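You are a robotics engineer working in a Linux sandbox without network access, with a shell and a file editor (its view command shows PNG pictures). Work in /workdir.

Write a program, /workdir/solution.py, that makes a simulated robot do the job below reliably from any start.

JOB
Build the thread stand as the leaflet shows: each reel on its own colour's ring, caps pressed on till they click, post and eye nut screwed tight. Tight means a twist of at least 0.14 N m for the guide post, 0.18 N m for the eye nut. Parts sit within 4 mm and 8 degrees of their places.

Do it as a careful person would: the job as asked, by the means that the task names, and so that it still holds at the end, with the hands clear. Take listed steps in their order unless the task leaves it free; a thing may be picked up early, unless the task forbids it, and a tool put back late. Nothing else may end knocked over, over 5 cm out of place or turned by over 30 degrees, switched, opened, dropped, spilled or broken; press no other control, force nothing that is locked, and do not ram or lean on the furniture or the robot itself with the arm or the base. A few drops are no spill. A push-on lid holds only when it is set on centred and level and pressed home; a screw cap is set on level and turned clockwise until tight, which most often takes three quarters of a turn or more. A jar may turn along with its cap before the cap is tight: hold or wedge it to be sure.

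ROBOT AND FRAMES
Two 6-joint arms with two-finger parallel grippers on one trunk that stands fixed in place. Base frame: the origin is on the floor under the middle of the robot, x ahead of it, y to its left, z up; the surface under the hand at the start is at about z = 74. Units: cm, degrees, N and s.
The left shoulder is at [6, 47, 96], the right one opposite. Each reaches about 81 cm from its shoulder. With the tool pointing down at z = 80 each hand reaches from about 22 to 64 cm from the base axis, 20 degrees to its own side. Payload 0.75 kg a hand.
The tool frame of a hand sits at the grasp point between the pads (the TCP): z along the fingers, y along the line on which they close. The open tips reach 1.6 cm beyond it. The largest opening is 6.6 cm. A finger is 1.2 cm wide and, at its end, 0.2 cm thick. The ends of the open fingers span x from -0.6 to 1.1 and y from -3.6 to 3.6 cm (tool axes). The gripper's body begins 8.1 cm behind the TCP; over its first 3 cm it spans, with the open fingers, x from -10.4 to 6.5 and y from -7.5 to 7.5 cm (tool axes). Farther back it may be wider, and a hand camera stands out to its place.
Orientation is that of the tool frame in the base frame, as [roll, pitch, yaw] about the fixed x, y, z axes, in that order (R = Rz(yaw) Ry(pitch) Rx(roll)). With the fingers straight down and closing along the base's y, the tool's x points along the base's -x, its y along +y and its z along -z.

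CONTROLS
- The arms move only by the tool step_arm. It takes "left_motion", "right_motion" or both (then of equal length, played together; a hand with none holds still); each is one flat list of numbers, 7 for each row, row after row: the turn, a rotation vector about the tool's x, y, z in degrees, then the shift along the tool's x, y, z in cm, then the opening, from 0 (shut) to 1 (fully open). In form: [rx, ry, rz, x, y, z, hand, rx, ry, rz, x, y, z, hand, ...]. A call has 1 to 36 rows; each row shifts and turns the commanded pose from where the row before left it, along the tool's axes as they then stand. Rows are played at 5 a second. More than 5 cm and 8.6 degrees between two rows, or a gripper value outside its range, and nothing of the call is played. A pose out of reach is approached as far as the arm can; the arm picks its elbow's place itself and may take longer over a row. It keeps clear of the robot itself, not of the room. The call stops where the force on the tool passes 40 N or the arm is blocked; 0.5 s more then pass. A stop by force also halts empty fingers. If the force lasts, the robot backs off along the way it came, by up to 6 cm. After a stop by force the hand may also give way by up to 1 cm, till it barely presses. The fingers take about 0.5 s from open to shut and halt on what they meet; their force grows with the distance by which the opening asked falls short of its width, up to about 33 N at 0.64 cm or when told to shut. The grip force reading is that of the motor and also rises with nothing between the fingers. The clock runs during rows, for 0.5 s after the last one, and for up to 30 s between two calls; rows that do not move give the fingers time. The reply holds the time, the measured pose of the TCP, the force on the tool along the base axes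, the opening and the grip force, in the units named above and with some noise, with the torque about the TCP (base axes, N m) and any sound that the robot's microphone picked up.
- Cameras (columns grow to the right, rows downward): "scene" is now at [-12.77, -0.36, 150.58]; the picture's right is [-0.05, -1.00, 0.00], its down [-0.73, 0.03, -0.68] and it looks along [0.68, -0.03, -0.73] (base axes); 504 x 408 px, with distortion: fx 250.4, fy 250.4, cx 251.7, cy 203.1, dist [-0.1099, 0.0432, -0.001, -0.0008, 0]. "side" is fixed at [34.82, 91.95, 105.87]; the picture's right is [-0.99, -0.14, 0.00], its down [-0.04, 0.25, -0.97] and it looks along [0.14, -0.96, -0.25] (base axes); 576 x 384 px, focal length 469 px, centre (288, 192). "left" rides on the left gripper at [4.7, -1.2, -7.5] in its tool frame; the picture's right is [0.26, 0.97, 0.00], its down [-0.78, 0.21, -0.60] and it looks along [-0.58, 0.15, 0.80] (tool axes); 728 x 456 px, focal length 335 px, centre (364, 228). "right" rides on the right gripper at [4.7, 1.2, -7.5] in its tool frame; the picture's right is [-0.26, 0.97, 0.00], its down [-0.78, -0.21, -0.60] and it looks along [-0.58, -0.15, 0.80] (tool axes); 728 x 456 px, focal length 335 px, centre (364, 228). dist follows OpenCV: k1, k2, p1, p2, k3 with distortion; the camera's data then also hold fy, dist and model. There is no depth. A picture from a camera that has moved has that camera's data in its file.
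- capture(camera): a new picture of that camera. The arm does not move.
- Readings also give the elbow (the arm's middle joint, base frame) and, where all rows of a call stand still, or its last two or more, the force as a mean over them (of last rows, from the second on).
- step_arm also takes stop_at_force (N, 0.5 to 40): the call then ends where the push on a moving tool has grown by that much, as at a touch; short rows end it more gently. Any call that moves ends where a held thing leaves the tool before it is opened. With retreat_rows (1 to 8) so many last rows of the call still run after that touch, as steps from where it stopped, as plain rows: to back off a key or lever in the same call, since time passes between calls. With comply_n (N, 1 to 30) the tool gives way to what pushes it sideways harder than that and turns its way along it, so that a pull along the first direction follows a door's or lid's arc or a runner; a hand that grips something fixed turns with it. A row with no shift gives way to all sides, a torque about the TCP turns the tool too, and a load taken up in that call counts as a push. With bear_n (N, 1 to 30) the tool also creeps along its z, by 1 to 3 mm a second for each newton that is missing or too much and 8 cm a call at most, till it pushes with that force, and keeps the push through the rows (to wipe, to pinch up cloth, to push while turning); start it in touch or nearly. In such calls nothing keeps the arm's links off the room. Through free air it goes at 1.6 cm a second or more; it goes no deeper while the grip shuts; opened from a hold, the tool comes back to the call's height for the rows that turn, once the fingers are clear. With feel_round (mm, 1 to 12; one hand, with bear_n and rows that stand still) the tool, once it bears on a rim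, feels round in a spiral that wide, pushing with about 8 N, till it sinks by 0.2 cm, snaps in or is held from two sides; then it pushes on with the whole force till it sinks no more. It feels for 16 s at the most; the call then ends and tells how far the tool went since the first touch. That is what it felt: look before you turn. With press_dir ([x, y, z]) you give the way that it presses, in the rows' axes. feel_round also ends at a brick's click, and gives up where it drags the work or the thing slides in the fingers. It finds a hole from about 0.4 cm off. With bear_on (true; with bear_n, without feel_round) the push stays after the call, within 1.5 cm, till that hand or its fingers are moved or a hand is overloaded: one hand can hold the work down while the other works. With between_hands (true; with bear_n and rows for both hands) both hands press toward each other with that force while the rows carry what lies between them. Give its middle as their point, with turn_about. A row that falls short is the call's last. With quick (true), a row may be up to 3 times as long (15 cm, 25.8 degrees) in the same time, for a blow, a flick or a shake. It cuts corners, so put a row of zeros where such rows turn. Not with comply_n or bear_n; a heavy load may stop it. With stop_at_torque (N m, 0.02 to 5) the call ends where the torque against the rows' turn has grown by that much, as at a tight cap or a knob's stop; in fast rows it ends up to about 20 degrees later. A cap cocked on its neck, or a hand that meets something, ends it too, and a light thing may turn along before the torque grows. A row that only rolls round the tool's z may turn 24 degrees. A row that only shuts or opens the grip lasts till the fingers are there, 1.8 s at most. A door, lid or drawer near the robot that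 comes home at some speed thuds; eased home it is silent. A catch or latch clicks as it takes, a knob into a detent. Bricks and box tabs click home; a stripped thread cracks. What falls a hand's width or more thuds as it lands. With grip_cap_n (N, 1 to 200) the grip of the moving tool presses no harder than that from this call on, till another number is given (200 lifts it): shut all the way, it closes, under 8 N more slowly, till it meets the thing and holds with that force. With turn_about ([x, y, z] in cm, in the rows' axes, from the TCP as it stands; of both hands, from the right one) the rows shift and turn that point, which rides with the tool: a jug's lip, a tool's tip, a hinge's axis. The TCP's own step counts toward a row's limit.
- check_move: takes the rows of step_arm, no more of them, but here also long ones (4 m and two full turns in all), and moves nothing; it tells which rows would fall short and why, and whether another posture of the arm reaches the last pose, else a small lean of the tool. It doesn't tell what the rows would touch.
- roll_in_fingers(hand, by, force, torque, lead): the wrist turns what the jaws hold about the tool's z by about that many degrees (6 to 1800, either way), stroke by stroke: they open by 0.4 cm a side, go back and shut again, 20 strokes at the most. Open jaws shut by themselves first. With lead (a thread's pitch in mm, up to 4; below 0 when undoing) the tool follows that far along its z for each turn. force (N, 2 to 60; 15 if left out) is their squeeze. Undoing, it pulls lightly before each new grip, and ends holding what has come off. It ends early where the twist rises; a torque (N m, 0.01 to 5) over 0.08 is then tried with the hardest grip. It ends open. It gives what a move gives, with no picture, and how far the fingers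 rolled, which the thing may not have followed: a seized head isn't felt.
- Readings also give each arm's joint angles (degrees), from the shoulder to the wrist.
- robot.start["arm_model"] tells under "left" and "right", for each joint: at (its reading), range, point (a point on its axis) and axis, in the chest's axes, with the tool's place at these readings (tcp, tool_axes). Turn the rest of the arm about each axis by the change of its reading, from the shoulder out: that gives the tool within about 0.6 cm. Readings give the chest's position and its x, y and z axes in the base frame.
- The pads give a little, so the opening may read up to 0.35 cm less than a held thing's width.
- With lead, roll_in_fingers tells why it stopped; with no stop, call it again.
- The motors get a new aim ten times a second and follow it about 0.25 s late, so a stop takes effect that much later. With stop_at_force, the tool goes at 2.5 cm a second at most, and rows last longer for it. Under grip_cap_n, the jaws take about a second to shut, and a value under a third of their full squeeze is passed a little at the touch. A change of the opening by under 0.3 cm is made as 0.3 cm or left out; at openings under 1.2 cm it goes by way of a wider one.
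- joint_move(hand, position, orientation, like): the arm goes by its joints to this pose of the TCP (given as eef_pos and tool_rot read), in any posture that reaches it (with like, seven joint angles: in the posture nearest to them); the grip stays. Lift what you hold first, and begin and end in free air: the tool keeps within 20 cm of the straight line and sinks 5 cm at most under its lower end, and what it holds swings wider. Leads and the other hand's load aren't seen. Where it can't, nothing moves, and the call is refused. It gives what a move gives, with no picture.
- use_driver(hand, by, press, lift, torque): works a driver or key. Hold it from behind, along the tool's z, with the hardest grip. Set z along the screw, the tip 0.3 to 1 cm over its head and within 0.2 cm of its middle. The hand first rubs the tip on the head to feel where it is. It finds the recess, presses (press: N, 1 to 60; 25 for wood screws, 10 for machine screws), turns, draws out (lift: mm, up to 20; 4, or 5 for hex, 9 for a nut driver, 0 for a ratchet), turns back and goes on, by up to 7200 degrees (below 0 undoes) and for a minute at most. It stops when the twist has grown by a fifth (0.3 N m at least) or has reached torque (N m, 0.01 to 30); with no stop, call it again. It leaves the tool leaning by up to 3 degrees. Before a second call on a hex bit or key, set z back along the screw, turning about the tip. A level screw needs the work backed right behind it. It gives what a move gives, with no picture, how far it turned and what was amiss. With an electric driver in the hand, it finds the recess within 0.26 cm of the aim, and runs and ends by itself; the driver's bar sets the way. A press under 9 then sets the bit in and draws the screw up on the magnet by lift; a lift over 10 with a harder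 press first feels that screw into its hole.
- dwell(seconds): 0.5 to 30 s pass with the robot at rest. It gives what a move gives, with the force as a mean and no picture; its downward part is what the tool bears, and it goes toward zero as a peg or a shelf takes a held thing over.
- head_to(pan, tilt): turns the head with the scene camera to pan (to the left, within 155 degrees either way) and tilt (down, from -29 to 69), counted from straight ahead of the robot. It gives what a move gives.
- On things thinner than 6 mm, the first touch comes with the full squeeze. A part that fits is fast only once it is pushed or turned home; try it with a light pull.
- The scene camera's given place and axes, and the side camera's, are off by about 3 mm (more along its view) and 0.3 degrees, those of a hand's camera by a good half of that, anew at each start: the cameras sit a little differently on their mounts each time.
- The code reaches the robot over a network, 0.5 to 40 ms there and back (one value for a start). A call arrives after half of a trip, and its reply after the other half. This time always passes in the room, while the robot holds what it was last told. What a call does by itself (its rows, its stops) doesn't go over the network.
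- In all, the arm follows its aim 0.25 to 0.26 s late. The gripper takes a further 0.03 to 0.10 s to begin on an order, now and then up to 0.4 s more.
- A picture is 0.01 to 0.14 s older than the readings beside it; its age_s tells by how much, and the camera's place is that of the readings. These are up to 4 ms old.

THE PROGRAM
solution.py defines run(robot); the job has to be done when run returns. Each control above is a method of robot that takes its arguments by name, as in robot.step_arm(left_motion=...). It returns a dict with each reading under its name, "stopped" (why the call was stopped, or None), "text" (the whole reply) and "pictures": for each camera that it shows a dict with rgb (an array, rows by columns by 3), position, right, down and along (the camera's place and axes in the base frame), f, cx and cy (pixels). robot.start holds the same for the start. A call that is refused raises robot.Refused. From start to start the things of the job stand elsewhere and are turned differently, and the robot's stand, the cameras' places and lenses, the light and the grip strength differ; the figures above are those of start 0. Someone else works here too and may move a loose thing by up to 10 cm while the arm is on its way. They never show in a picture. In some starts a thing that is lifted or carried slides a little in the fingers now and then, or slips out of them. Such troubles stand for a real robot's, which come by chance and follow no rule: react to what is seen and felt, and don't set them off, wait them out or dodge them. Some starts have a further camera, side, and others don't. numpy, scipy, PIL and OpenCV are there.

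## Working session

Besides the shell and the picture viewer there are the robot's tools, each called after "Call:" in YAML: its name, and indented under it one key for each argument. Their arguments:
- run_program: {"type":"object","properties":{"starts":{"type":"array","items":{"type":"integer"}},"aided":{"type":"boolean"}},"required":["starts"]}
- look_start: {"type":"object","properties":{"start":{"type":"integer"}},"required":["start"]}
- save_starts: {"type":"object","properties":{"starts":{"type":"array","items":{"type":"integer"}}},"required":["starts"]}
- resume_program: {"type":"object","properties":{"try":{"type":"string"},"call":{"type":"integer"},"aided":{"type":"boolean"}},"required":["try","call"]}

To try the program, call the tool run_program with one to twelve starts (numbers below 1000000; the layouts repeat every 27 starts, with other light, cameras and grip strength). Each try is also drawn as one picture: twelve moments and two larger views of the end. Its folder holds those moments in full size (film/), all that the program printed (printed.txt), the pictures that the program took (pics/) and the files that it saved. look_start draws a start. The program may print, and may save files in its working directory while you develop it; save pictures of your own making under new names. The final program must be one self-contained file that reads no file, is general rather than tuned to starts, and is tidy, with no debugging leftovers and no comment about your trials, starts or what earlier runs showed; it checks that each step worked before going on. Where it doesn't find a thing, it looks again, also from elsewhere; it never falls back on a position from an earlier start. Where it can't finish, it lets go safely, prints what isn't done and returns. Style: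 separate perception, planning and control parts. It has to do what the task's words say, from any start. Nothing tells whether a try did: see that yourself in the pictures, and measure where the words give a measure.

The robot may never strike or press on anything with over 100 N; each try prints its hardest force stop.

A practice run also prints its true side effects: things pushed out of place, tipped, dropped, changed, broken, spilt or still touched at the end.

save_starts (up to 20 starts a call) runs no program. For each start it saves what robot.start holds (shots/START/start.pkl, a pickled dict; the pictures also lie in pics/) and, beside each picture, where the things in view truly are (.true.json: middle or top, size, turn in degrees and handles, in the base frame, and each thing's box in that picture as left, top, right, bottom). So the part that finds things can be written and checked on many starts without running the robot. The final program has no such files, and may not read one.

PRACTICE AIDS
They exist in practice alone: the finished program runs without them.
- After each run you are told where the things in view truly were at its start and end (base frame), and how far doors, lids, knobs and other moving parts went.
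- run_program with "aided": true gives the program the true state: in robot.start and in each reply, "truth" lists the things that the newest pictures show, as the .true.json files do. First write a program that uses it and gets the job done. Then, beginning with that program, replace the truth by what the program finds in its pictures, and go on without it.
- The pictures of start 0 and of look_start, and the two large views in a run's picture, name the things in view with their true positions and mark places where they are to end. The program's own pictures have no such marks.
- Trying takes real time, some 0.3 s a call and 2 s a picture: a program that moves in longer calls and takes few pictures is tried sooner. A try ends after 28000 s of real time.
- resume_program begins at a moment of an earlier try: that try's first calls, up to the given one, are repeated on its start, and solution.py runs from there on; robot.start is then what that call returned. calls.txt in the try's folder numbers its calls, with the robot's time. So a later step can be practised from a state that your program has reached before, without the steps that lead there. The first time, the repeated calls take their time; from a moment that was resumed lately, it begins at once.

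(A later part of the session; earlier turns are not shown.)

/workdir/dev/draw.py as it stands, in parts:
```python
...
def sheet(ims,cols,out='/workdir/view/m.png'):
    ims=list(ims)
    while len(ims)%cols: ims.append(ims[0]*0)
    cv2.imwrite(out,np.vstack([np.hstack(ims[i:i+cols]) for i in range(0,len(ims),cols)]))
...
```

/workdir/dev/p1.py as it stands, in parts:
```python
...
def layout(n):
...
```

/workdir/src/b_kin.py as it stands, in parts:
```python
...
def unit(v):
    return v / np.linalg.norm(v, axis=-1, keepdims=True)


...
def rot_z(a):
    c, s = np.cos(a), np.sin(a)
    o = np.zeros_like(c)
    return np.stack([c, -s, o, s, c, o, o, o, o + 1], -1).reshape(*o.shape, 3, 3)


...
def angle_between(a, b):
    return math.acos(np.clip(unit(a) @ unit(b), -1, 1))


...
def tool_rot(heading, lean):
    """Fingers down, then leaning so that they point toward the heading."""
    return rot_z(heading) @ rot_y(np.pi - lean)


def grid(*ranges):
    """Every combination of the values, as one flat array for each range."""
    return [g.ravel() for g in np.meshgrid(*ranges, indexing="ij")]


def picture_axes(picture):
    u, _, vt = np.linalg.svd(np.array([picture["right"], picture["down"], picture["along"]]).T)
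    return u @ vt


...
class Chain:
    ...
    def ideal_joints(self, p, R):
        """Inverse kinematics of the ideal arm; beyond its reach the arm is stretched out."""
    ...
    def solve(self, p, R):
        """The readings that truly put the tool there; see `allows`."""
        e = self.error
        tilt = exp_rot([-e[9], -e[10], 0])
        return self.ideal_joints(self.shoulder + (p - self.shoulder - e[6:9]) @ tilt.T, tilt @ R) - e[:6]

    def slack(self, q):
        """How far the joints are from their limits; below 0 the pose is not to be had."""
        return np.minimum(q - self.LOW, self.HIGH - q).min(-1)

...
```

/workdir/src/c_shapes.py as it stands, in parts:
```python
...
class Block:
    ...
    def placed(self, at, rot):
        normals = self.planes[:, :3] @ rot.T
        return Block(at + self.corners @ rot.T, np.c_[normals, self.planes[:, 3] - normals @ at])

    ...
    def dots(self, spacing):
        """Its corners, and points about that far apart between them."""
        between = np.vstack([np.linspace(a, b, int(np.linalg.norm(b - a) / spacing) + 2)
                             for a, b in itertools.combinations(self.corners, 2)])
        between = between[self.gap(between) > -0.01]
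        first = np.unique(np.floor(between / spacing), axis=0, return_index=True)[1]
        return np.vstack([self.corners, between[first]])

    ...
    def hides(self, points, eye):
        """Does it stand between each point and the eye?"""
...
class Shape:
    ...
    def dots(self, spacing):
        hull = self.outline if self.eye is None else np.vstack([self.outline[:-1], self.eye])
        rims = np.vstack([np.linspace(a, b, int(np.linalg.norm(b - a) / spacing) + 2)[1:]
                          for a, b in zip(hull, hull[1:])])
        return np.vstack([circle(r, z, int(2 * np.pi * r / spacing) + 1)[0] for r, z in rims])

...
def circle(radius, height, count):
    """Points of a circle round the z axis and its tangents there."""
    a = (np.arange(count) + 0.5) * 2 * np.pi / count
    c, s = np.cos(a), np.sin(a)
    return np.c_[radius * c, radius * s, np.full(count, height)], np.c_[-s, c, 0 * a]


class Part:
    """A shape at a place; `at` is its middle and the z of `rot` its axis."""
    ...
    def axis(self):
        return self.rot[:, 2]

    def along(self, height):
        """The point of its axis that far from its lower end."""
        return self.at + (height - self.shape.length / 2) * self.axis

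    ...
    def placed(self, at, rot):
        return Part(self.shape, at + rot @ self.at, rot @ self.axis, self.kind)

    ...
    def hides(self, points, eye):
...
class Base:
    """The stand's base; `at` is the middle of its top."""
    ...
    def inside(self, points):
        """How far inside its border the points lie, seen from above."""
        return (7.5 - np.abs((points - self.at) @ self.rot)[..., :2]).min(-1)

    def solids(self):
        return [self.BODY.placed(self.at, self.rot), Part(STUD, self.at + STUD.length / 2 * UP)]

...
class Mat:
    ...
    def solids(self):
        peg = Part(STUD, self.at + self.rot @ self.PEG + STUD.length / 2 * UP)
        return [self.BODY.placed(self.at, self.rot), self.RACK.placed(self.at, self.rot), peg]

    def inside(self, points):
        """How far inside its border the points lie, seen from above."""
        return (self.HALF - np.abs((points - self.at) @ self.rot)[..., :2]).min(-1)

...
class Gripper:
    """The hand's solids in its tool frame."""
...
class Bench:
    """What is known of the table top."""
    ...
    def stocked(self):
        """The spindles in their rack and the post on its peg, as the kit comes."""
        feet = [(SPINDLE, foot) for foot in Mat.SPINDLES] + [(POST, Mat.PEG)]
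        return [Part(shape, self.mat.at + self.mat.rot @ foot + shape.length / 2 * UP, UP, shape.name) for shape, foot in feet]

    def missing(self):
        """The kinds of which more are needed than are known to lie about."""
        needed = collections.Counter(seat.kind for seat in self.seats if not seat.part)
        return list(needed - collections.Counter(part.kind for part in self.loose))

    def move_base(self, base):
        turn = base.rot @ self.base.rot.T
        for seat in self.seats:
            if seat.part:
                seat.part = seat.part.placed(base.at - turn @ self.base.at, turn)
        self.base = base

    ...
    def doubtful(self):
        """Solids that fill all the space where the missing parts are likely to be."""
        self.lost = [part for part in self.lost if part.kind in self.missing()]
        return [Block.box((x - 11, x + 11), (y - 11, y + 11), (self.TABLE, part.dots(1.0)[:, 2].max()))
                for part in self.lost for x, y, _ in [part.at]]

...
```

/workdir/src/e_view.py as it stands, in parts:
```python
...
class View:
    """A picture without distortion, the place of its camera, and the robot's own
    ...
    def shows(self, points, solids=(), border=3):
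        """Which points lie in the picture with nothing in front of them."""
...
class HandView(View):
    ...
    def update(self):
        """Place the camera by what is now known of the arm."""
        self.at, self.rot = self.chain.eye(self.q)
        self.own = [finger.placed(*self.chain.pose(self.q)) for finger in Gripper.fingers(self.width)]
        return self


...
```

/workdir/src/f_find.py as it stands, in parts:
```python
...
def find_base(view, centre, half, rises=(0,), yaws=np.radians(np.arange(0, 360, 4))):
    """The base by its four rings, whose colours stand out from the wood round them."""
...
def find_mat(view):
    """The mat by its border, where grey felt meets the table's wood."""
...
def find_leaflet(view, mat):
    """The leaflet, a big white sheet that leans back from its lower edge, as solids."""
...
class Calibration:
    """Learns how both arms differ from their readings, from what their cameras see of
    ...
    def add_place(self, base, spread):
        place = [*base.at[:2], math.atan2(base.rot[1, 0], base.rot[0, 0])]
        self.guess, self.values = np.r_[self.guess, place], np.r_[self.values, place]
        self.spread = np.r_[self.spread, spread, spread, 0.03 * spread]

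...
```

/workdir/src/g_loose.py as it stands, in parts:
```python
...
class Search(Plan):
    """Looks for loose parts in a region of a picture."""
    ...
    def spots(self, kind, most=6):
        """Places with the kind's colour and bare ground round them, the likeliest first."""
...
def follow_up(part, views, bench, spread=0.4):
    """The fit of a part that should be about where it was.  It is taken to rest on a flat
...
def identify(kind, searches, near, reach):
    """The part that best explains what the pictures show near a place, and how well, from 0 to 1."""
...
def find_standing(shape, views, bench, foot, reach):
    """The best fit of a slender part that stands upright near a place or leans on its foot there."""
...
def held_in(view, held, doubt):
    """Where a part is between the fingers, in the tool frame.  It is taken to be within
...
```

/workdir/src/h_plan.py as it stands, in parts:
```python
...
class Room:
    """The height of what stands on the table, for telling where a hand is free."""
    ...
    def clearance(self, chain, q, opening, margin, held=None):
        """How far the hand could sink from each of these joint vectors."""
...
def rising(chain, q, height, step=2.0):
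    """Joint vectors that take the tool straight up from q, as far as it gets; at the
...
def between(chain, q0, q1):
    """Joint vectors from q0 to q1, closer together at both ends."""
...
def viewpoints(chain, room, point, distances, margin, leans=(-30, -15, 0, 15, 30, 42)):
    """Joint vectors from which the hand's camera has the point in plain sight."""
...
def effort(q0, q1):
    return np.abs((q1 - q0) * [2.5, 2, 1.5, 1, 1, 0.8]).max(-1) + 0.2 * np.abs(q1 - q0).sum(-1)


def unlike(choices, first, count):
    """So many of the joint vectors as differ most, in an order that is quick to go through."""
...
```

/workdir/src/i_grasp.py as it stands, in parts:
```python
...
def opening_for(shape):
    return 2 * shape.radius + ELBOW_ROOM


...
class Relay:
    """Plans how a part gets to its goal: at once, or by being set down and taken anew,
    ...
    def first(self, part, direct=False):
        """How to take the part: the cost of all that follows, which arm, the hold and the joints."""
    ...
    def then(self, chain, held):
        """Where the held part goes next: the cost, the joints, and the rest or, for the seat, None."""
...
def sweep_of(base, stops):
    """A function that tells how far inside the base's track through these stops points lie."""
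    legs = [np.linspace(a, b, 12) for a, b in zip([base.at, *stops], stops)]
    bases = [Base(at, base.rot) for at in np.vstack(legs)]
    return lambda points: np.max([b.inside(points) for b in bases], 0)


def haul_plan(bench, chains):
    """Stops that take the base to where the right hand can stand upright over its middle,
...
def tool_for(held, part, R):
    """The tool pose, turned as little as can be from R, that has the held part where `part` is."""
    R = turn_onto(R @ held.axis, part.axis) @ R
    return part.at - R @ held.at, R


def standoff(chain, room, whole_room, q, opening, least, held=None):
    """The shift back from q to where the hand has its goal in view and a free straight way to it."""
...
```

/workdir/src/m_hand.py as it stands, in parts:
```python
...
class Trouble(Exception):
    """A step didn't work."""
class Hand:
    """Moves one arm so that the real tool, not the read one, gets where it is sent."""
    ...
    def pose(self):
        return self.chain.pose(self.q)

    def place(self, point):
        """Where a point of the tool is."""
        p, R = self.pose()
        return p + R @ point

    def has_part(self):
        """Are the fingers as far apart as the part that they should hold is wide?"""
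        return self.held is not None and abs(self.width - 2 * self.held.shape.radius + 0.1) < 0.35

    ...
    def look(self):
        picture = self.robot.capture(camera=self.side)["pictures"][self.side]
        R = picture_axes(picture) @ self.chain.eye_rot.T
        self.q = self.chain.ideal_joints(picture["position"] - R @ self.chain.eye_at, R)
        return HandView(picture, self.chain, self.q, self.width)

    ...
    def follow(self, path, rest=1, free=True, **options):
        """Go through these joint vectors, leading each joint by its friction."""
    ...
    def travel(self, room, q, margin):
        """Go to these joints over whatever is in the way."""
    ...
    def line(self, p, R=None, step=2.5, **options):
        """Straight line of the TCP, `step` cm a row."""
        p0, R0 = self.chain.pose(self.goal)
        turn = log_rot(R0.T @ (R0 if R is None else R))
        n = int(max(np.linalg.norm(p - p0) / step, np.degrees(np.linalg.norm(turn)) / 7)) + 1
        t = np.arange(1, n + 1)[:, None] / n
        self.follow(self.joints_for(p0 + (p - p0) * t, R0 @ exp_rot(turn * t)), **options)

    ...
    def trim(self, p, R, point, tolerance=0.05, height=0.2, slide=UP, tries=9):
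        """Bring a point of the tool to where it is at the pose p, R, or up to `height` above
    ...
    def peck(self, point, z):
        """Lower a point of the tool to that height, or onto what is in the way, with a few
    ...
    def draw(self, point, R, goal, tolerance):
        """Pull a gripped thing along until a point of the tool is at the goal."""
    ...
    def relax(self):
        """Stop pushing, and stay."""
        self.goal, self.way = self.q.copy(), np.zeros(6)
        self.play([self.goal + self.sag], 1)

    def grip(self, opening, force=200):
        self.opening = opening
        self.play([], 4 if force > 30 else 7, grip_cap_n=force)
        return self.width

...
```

```bash
cd /workdir; cat > src/p_job.py <<'EOF'


# =============================================================================
# The job
# =============================================================================

class Scout:
    """Both hands, what they know of the bench, and how they find out."""

    def __init__(self, robot):
        self.robot = robot
        self.hands = [Hand(robot, side) for side in SIDES]
        self.chains = [hand.chain for hand in self.hands]
        self.calibration = Calibration(dict(zip(SIDES, self.chains)))
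        self.bench = None
        self.album = []     # the hands' pictures of the survey
        self.whim = np.random.default_rng(0)    # so that a second look isn't from where the first one was

    def room(self, *without):
        return Room(self.bench.solids(*without))

    def airspace(self):
        return Room(self.bench.solids() + self.bench.doubtful())

    def parked(self, hand):
        return hand.chain.ideal_joints(hand.chain.shoulder * [1, 1.08, 1] + [25, 0, 8], tool_rot(0.0, 0.0))

    def is_parked(self, hand):
        return np.abs(hand.goal - self.parked(hand)).max() < 0.1

    def park(self, *hands):
        for hand in hands:
            if not self.is_parked(hand):
                hand.travel(self.airspace(), self.parked(hand), 3)

    def move(self, hand, q, margin=2.5):
        """One hand works at a time, while the other waits at its side of the table."""
        self.park(*[other for other in self.hands if other is not hand])
        hand.travel(self.airspace(), q, margin)

    def overview(self):
        picture = self.robot.capture(camera="scene")["pictures"]["scene"]
        return View(picture, picture["position"], picture_axes(picture), [s for h in self.hands for s in h.solids()])

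    def find_bench(self):
        for hand in self.hands:
            up = rising(hand.chain, hand.goal, max(0.0, 106 - hand.pose()[0][2]))
            hand.opening = Gripper.WIDEST
            hand.follow(np.vstack([up, between(hand.chain, up[-1], self.parked(hand))]))
        for pan, tilt in ((0, 50), (12, 44), (-12, 56)):
            self.robot.head_to(pan=pan, tilt=tilt)
            view = self.overview()
            mat, base = find_mat(view), find_base(view, WORK_MIDDLE, WORK_HALF)
            if mat and base:
                Fit(base, [view], [], [0.5, 0.5, 0.01, 0.001, 0.001, 0.05], (4, 3))
                self.bench = Bench(mat, base, find_leaflet(view, mat))
                self.bench.loose = self.bench.stocked()
                return
        raise Trouble("the kit isn't to be seen")

    def sight_base(self, view, doubt):
        """Fit the base's rings in a hand's picture; `doubt` is how far off it may seem to be."""
        base = self.bench.base
        yaw = math.atan2(base.rot[1, 0], base.rot[0, 0])
        seen = find_base(view, base.at[:2], (10 + doubt, 10 + doubt), np.arange(-doubt, doubt + 0.1, 1.0),
                         yaw + np.radians(np.arange(-2 * doubt, 2 * doubt + 1, 3)))
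        if seen is None:
            return None
        fit = Fit(seen, [view], self.bench.screens(base), [2, 2, 2, 0.1, 0.1, 0.1], (10, 7, 5, 3, 2, 2))
        return fit if fit.support > 0.6 and fit.count > 150 else None

    def calibrate(self, hand):
        """Look at the base from postures that differ widely, the first ones from well above it."""
        for distances, margin, doubt in (((32, 38), 7, 6), ((20, 26, 32), 3, 2)):
            choices = viewpoints(hand.chain, self.airspace(), self.bench.base.at, distances, margin)
            choices = choices[np.abs(choices[:, 3]) < 1.5]
            for q in unlike(choices, hand.goal, 7) if doubt < 6 else choices[np.argsort(effort(hand.goal, choices))[:12:6]]:
                self.move(hand, q, margin)
                self.album.append(hand.look())
                fit = self.sight_base(self.album[-1], doubt)
                if fit:
                    self.calibration.add(hand.side, self.album[-1], fit)
                    self.bench.base = self.calibration.base
        if len(self.calibration.sightings[hand.side]) < 5:
            raise Trouble(f"the {hand.side} hand can't make out the base")

    def refine_mat(self):
        bench = self.bench
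        others = [part for part in bench.loose if part.shape not in (SPINDLE, POST)]
        Fit(bench.mat, [view.update() for view in self.album], bench.screens(), [0.7, 0.7, 0.01, 0.001, 0.001, 0.02], (12, 8, 5, 3))
        bench.loose = bench.stocked() + others

    def look_at(self, place, count=2, distances=(20, 24), slant=0.0):
        """Pictures of a place by one hand, from directions that differ, about `slant` off the upright."""
        room, screens = self.airspace(), [s for s in self.bench.screens() if s.gap(place) > 0.3]
        probes = place + np.vstack([circle(1.2, 0, 6)[0], [0, 0, 0]])
        options = []
        for hand in self.hands:
            q = viewpoints(hand.chain, room, place, distances, 2.5, (-30, -15, 0, 15, 30))
            eyes = np.reshape([hand.chain.eye(one)[0] for one in q], (-1, 3))
            aslant = 3 * np.square(np.arccos(unit(eyes - place)[:, 2]) - slant) + 0.5 * self.whim.random(len(q))
            cost = effort(hand.goal, q) + aslant + 2 * self.is_parked(hand)
            for i in np.argsort(cost)[:40]:
                hidden = 8 * np.any([screen.hides(probes, eyes[i]) for screen in screens], 0).mean()
                options.append((cost[i] + hidden, hidden + aslant[i] / 2, hand, q[i], unit(eyes[i] - place)))
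        views = []
        while options and len(views) < count:
            _, _, hand, q, sight = min(options, key=lambda option: option[0])
            self.move(hand, q)
            views.append(hand.look())
            options = [(effort(q, o[3]) + o[1], *o[1:]) for o in options if o[2] is hand and angle_between(o[4], sight) > 0.33]
        return views

    def showing(self, views, point):
        """Those of the views that have the point well in sight."""
        around = [screen for screen in self.bench.screens() if screen.gap(point) > 1.5]
        return [view for view in views if view.shows(point[None], around, border=35)[0]]

    def recheck(self, views, place):
        """Follow the known parts round a place in these pictures.  Gives those that are gone."""
        bench, gone = self.bench, []
        for part in bench.loose:
            if np.linalg.norm((part.at - place)[:2]) < 12 and self.showing(views, part.at):
                fit = follow_up(part, self.showing(views, part.at), bench)
                if fit.clear:
                    part.at, part.rot = fit.thing.at, fit.thing.rot
                elif fit.count > 40:
                    gone.append(part)
        bench.loose = [part for part in bench.loose if part not in gone]
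        bench.lost += gone
        return gone

    def notice(self, views, place):
        """Bring what is known of the loose parts round a place up to date."""
        bench = self.bench
        leads = [(2, part.kind, part.at) for part in self.recheck(views, place)]
        for view in views:
            search = Search(view, bench, place[:2], (14, 14), 0.25)
            leads += [(value, kind, at) for kind in bench.missing() for value, at in search.spots(kind, 3) if value > 0.2]
        leads += [(0, kind, place) for kind in bench.missing()]
        tried, found = [], []
        for _, kind, at in sorted(leads, key=lambda lead: -lead[0]):
            fresh = all(k != kind or np.linalg.norm(at - a) > 1.2 for k, a in tried)
            if fresh and bench.base.inside(at) < 0 and self.showing(views, at) and all(p.gap(at) > 0.2 for p in bench.loose):
                tried.append((kind, at))
                found.append(identify(kind, self.showing(views, at), bench, at, 1.8))
        for part in bench.lost:
            if part.kind in bench.missing() and np.linalg.norm((part.at - place)[:2]) < 12:
                if part.shape in (SPINDLE, POST) and part.axis[2] > 0.9:
                    fit = find_standing(part.shape, views, bench, part.along(0), 11)
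                    found.append((fit.support * fit.clear, fit.thing))
                if bench.base.inside(place) > -1:
                    found.append(identify(part.kind, views, bench, bench.base.at + UP, 7, on_base=True))
        for score, part in sorted(found, key=lambda entry: -entry[0]):
            if score > 0.45 and part.kind in bench.missing() and not any(map(part.overlaps, bench.parts())):
                bench.loose.append(part)

    def study(self, place):
        views = self.look_at(place)
        if views:
            self.notice(views, place)
        return views

    def hunt(self):
        """Find the parts whose places aren't known: first where the head's camera sees
        their colours, then wherever else they could lie.  Gives the pictures taken."""
        bench, views = self.bench, []
        self.park(*self.hands)
        search = Search(self.overview(), bench, WORK_MIDDLE, WORK_HALF, 0.3)
        leads = [(value, kind, at) for kind in bench.missing() for value, at in search.spots(kind)]
        leads += [(0.15, part.kind, bench.base.at + UP) for part in bench.lost]
        for x, y in zip(*grid(np.arange(29.0, 68, 12.5), np.arange(-45.0, 46, 15))):
            at = np.array([x, y, Bench.FELT + 1])
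            hidden = 1 - search.clear[np.linalg.norm(search.points - at, axis=-1) < 9].mean()
            near = max([1 - np.linalg.norm((part.at - at)[:2]) / 30 for part in bench.lost] + [0])
            if all(sheet.gap(at) > 0 for sheet in bench.leaflet):
                leads.append((0.05 * (hidden + near), None, at))
        last = self.hands[1].pose()[0]
        while bench.missing():
            leads = [(value, kind, at) for value, kind, at in leads
                     if kind is None or kind in bench.missing() and all(part.gap(at) > 1.0 for part in bench.loose)]
            if not leads:
                break
            likely = min(0.5, 0.8 * max(value for value, _, _ in leads))
            lead = min((lead for lead in leads if lead[0] >= likely),
                       key=lambda lead: np.linalg.norm(lead[2] - last) + 40 * (lead[2][1] * last[1] < 0))
            last = lead[2]
            leads = [other for other in leads if np.linalg.norm(other[2] - last) > 2]
            views += self.study(last)
        return views

    def refit_base(self, views):
        """Follow the base, with all that is on it, to where these pictures show it."""
        base = copy.copy(self.bench.base)
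        fit = Fit(base, views, self.bench.screens(self.bench.base) + self.carried(views[-1]),
                  [0.3, 0.3, 0.2, 0.006, 0.006, 0.03], (14, 9, 5, 3, 2))
        if fit.count > 40 and fit.support < 0.45:
            self.relocate_base()
            raise Trouble("the base wasn't where it had been")
        if fit.count > 40:
            self.bench.move_base(base)

    def carried(self, view):
        return [hand.held.placed(*hand.chain.pose(view.q)) for hand in self.hands if hand.held]

    def relocate_base(self):
        self.park(*self.hands)
        view = self.overview()
        base = find_base(view, WORK_MIDDLE, WORK_HALF)
        if base:
            self.bench.move_base(base)
        views = self.look_at(self.bench.base.at + 1.5 * UP, 1, (26, 30))
        fit = views and self.sight_base(views[0], 3)
        if not fit:
            raise Trouble("the base isn't to be seen")
        self.bench.move_base(Base([*fit.thing.at[:2], Bench.BASE_TOP], rot_z(math.atan2(*fit.thing.rot[1::-1, 0]))))

    def survey(self):
        self.find_bench()
        self.calibration.add_place(self.bench.base, 0.6)
        for hand in self.hands:
            self.calibrate(hand)
        self.refine_mat()
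        self.album += self.hunt()
        self.refine_mat()
        return True
EOF
cat > src/q_work.py <<'EOF'


class Mover(Scout):
    """Takes things and sets them down."""

    def laden(self):
        """The hand that holds a part, if any."""
        return next((hand for hand in self.hands if hand.held), None)

    def reach_for(self, hand, part, hold, q, room):
        """Bring the open fingers round a part, following it by sight."""
        hand.opening = opening_for(part.shape)
        p, R = hand.chain.pose(q)
        back = standoff(hand.chain, room, self.room(), q, hand.opening, 4.5)
        self.move(hand, hand.chain.solve(p + back, R))
        planned, views = copy.copy(part), []
        for away in (1.8, 0):
            views.append(hand.look())
            fit = follow_up(part, views, self.bench)
            if not fit.clear:
                self.bench.loose.remove(part)
                self.bench.lost.append(part)
                self.study(part.at)
                raise Trouble(f"the {part.shape.name} wasn't where it had been")
            part.at, part.rot = fit.thing.at, fit.thing.rot
            if np.linalg.norm(part.at - planned.at) > 1.2 or angle_between(part.axis, planned.axis) > 0.25:
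                raise Trouble(f"the {part.shape.name} lies otherwise than planned for")
            p, R = tool_for(hold, part, R)
            hand.line(p + away * unit(back), R, 1.2)
        hand.trim(p, R, Gripper.PAD, 0.1, 0.12, tries=5)

    def take(self, hand, part, hold, q, room):
        self.reach_for(hand, part, hold, q, room)
        p, R = hand.pose()
        held = part.placed(-R.T @ p, R.T)
        hand.held = Part(part.shape, held.at * [1, 0, 1], held.axis * [1, 0, 1], part.kind)
        self.bench.loose.remove(part)
        hand.grip(0)
        self.check_grip(hand)
        hand.line(p + 3.5 * UP, R, 1.0)
        self.check_held(hand, hand.look(), 0.15)

    def check_grip(self, hand):
        if not hand.has_part():
            raise Trouble(f"the {hand.held.shape.name} isn't between the fingers as it should be")

    def check_held(self, hand, view, doubt=0.05):
        self.check_grip(hand)
        hand.held = held_in(view, hand.held, doubt)

    def let_go(self, hand):
        """Open the fingers and draw them back from the part.  Gives the part as it was left."""
        hand.relax()
        part = hand.held.placed(*hand.pose())
        hand.held = None
        self.bench.lost.append(part)
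        hand.grip(opening_for(part.shape))
        self.draw_back(hand, part)
        self.bench.lost.remove(part)
        return part

    def draw_back(self, hand, part):
        p, R = hand.pose()
        back = standoff(hand.chain, self.room(part), Room(self.bench.solids() + [part]), hand.q, hand.opening, 4.5)
        hand.line(p + back, R, 1.2)

    def set_down(self, hand, rest, q):
        p, R = hand.chain.pose(q)
        self.move(hand, hand.chain.solve(p + 2.5 * UP, R))
        self.check_held(hand, hand.look())
        p, R = tool_for(hand.held, rest, R)
        hand.line(p + 0.4 * UP, R, 1.0)
        hand.trim(p + 0.4 * UP, R, hand.held.at, 0.3, 0.2, tries=5)
        hand.peck(hand.held.at, rest.at[2] - 0.45)
        part = self.let_go(hand)
        fit = follow_up(part, [hand.look()], self.bench)
        if fit.clear:
            self.bench.loose.append(fit.thing)
        else:
            self.bench.lost.append(part)
            self.study(part.at)

    def fetch(self, parts, seat, avoid):
        """Take the handiest of the parts.  Gives the hand and the plan for the part."""
        plans = []
        for part in parts:
            relay = Relay(self.chains, self.bench, part, seat, avoid)
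            plans.append((*relay.first(part, direct=len(parts) > 1), part, relay))
        cost, arm, hold, q, part, relay = min(plans, key=lambda plan: plan[0])
        if cost > 2.5 and len(parts) > 1:
            cost, arm, hold, q, part, relay = min(((*r.first(p), p, r) for *_, p, r in plans), key=lambda plan: plan[0])
        if not np.isfinite(cost):
            self.study(part.at)
            raise Trouble(f"no hand can get at the {part.shape.name}")
        self.take(self.hands[arm], part, hold, q, relay.room)
        return self.hands[arm], relay

    def carry(self, parts, seat=None, avoid=None):
        """Bring the held part, or else one of these, a stage on.  Gives the hand and the
        joints for the seat once the part is held so that it can go there."""
        hand = self.laden()
        if hand:
            relay = Relay(self.chains, self.bench, hand.held, seat if seat and seat.kind == hand.held.kind else None, avoid)
        else:
            hand, relay = self.fetch(parts, seat, avoid)
        q, rest = relay.then(hand.chain, hand.held)
        if rest is None:
            return hand, q
        self.set_down(hand, rest, q)
        return None

    def haul(self, stops):
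        """Draw the base over the mat by its stud."""
        bench = self.bench
        room, plans = self.room(bench.base), []
        heading, lean = grid(np.radians(np.arange(0, 360, 15)), np.radians(np.arange(-36, 37, 6)))
        R = tool_rot(heading, lean)
        for hand in self.hands:
            cost = np.abs(lean) + 0.02 * np.linalg.norm(stops[-1] - hand.chain.shoulder)
            for at in (*stops, bench.base.at + 6 * UP, bench.base.at):
                q = hand.chain.solve(at + 0.45 * UP - R @ Gripper.PAD, R)
                cost = cost + np.where(hand.chain.slack(q) > 0.1, 0.05 * np.abs(q[:, 3]), np.inf)
                cost = cost + np.where(room.clearance(hand.chain, q, 2.4, 1.0) > 0.5, 0, np.inf)
            plans.append((cost.min(), hand, R[cost.argmin()]))
        cost, hand, R = min(plans, key=lambda plan: plan[0])
        if not np.isfinite(cost):
            raise Trouble("no hand can draw the base nearer")

        def over_stud(height):
            return bench.base.at + height * UP - R @ Gripper.PAD

        hand.opening = 2.4
        self.move(hand, hand.chain.solve(over_stud(6), R))
        self.refit_base([hand.look()])
        hand.line(over_stud(0.45), R, 1.2)
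        hand.trim(over_stud(0.45), R, Gripper.PAD, 0.1, 0.12, tries=5)
        try:
            if abs(hand.grip(0) - 2 * STUD.radius) > 0.3:
                raise Trouble("the fingers missed the base's stud")
            for stop in stops:
                hand.draw(Gripper.PAD, R, stop + 0.45 * UP, 0.6 if stop is stops[-1] else 1.5)
        finally:
            hand.relax()
            bench.move_base(Base([*hand.place(Gripper.PAD)[:2], Bench.BASE_TOP], bench.base.rot))
            hand.grip(2.4)
            hand.line(hand.pose()[0] + 5 * UP, step=1.5)
            self.relocate_base()

    def bring_base_near(self):
        """The hands can stand upright, as screwing needs, only over the near part of the mat."""
        bench = self.bench
        if is_handy(bench.base.at, self.chains, 1.2):
            return True
        stops = haul_plan(bench, self.chains)
        sweep = sweep_of(bench.base, stops)
        in_the_way = [p for p in bench.loose if p.shape not in (POST, SPINDLE) and sweep(p.dots(1.0)).max() > -1.5]
        if in_the_way or self.laden():
            self.carry(in_the_way[:1], avoid=sweep)
        else:
            self.haul(stops)
        return False
EOF
python - <<'EOF'
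exec(open('/workdir/dev/p1.py').read().split("if __name__")[0])
for n in range(27):
    chains,B=layout(n); stops=haul_plan(B,chains); l,r=[c.shoulder for c in chains]
    print(n,B.base.at[:2],stops[-1][:2],'R %.1f L %.1f'%(np.linalg.norm((stops[-1]-r)[:2]),np.linalg.norm((stops[-1]-l)[:2])),'start R %.1f L %.1f'%(np.linalg.norm((B.base.at-r)[:2]),np.linalg.norm((B.base.at-l)[:2])),B.mat.at[:2], 'in %.1f'%B.mat.inside(stops[-1]))
EOF
```

```text
0 [47.5  2.5] [36. -2.] R 54.1 L 57.5 start R 64.6 L 60.9 [44.5  2.5] in 6.5
1 [48.1 -6.3] [37. -8.] R 49.8 L 63.1 start R 58.5 L 67.9 [44.5 -7.5] in 7.5
2 [49.5  1.4] [39. -5.] R 53.4 L 61.6 start R 65.1 L 63.0 [44.5  2.5] in 9.5
3 [48.2  2.4] [37. -4.] R 53.0 L 59.7 start R 65.0 L 61.4 [45.2  2.4] in 6.8
4 [49.2 -4. ] [38. -5.] R 52.8 L 61.1 start R 60.9 L 66.8 [44.5 -7.5] in 8.5
5 [47.5  2.5] [36. -3.] R 53.3 L 58.3 start R 64.6 L 60.9 [44.5  2.5] in 6.5
6 [52.5 -2.5] [41. -7.] R 53.2 L 64.3 start R 64.4 L 67.9 [49.5 -2.5] in 6.5
7 [47.5 -2.5] [36. -3.] R 53.3 L 58.3 start R 60.8 L 64.6 [44.5 -2.5] in 6.5
8 [47.5  2.5] [36. -3.] R 53.2 L 58.3 start R 64.6 L 60.8 [44.5  2.5] in 6.5
9 [54.2 -4. ] [41. -7.] R 53.2 L 64.4 start R 64.6 L 70.2 [49.5 -7.5] in 6.5
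10 [53.5  2. ] [41. -7.] R 53.2 L 64.4 start R 68.3 L 65.4 [49.5  2.5] in 6.5
11 [47.9  2.5] [36. -3.] R 53.3 L 58.3 start R 64.9 L 61.1 [43.7  2.4] in 7.3
12 [47.5 -7.5] [36. -3.] R 53.3 L 58.3 start R 57.3 L 68.5 [44.5 -7.5] in 6.5
13 [47.5 -2.5] [36. -3.] R 53.2 L 58.3 start R 60.8 L 64.6 [44.5 -2.5] in 6.5
14 [47.5  2.5] [36. -3.] R 53.3 L 58.3 start R 64.6 L 60.8 [44.5  2.5] in 6.5
15 [50. -2.] [36. -2.] R 54.1 L 57.4 start R 63.0 L 65.8 [44.5 -2.5] in 6.5
16 [33.5 13.9] [36. -3.] R 53.3 L 58.3 start R 66.8 L 43.0 [44.5 -7.5] in 6.5
17 [46.   3.8] [36. -3.] R 53.3 L 58.3 start R 64.7 L 58.9 [44.5  2.5] in 6.5
18 [52.5 -2.5] [41. -7.] R 53.2 L 64.3 start R 64.4 L 67.9 [49.5 -2.5] in 6.5
19 [52.5  2.5] [41. -7.] R 53.2 L 64.4 start R 67.9 L 64.4 [49.5  2.5] in 6.5
20 [48.1  3.4] [36. -3.] R 53.2 L 58.3 start R 65.7 L 60.6 [44.5  2.5] in 6.5
21 [47.7 -7. ] [37. -4.] R 53.0 L 59.7 start R 57.8 L 68.2 [44.7 -7. ] in 7.3
22 [47.5  2.5] [36. -2.] R 54.1 L 57.5 start R 64.6 L 60.8 [44.5  2.5] in 6.5
23 [47.5  2.5] [36. -3.] R 53.3 L 58.3 start R 64.6 L 60.9 [44.5  2.5] in 6.5
24 [48.5 -4.6] [37. -6.] R 51.4 L 61.4 start R 60.0 L 66.9 [44.5 -7.5] in 7.5
25 [54.5  0.3] [41. -7.] R 53.1 L 64.4 start R 67.7 L 67.3 [49.5  2.5] in 6.5
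26 [47.5  2.5] [36. -3.] R 53.2 L 58.3 start R 64.6 L 60.9 [44.5  2.5] in 6.5
```

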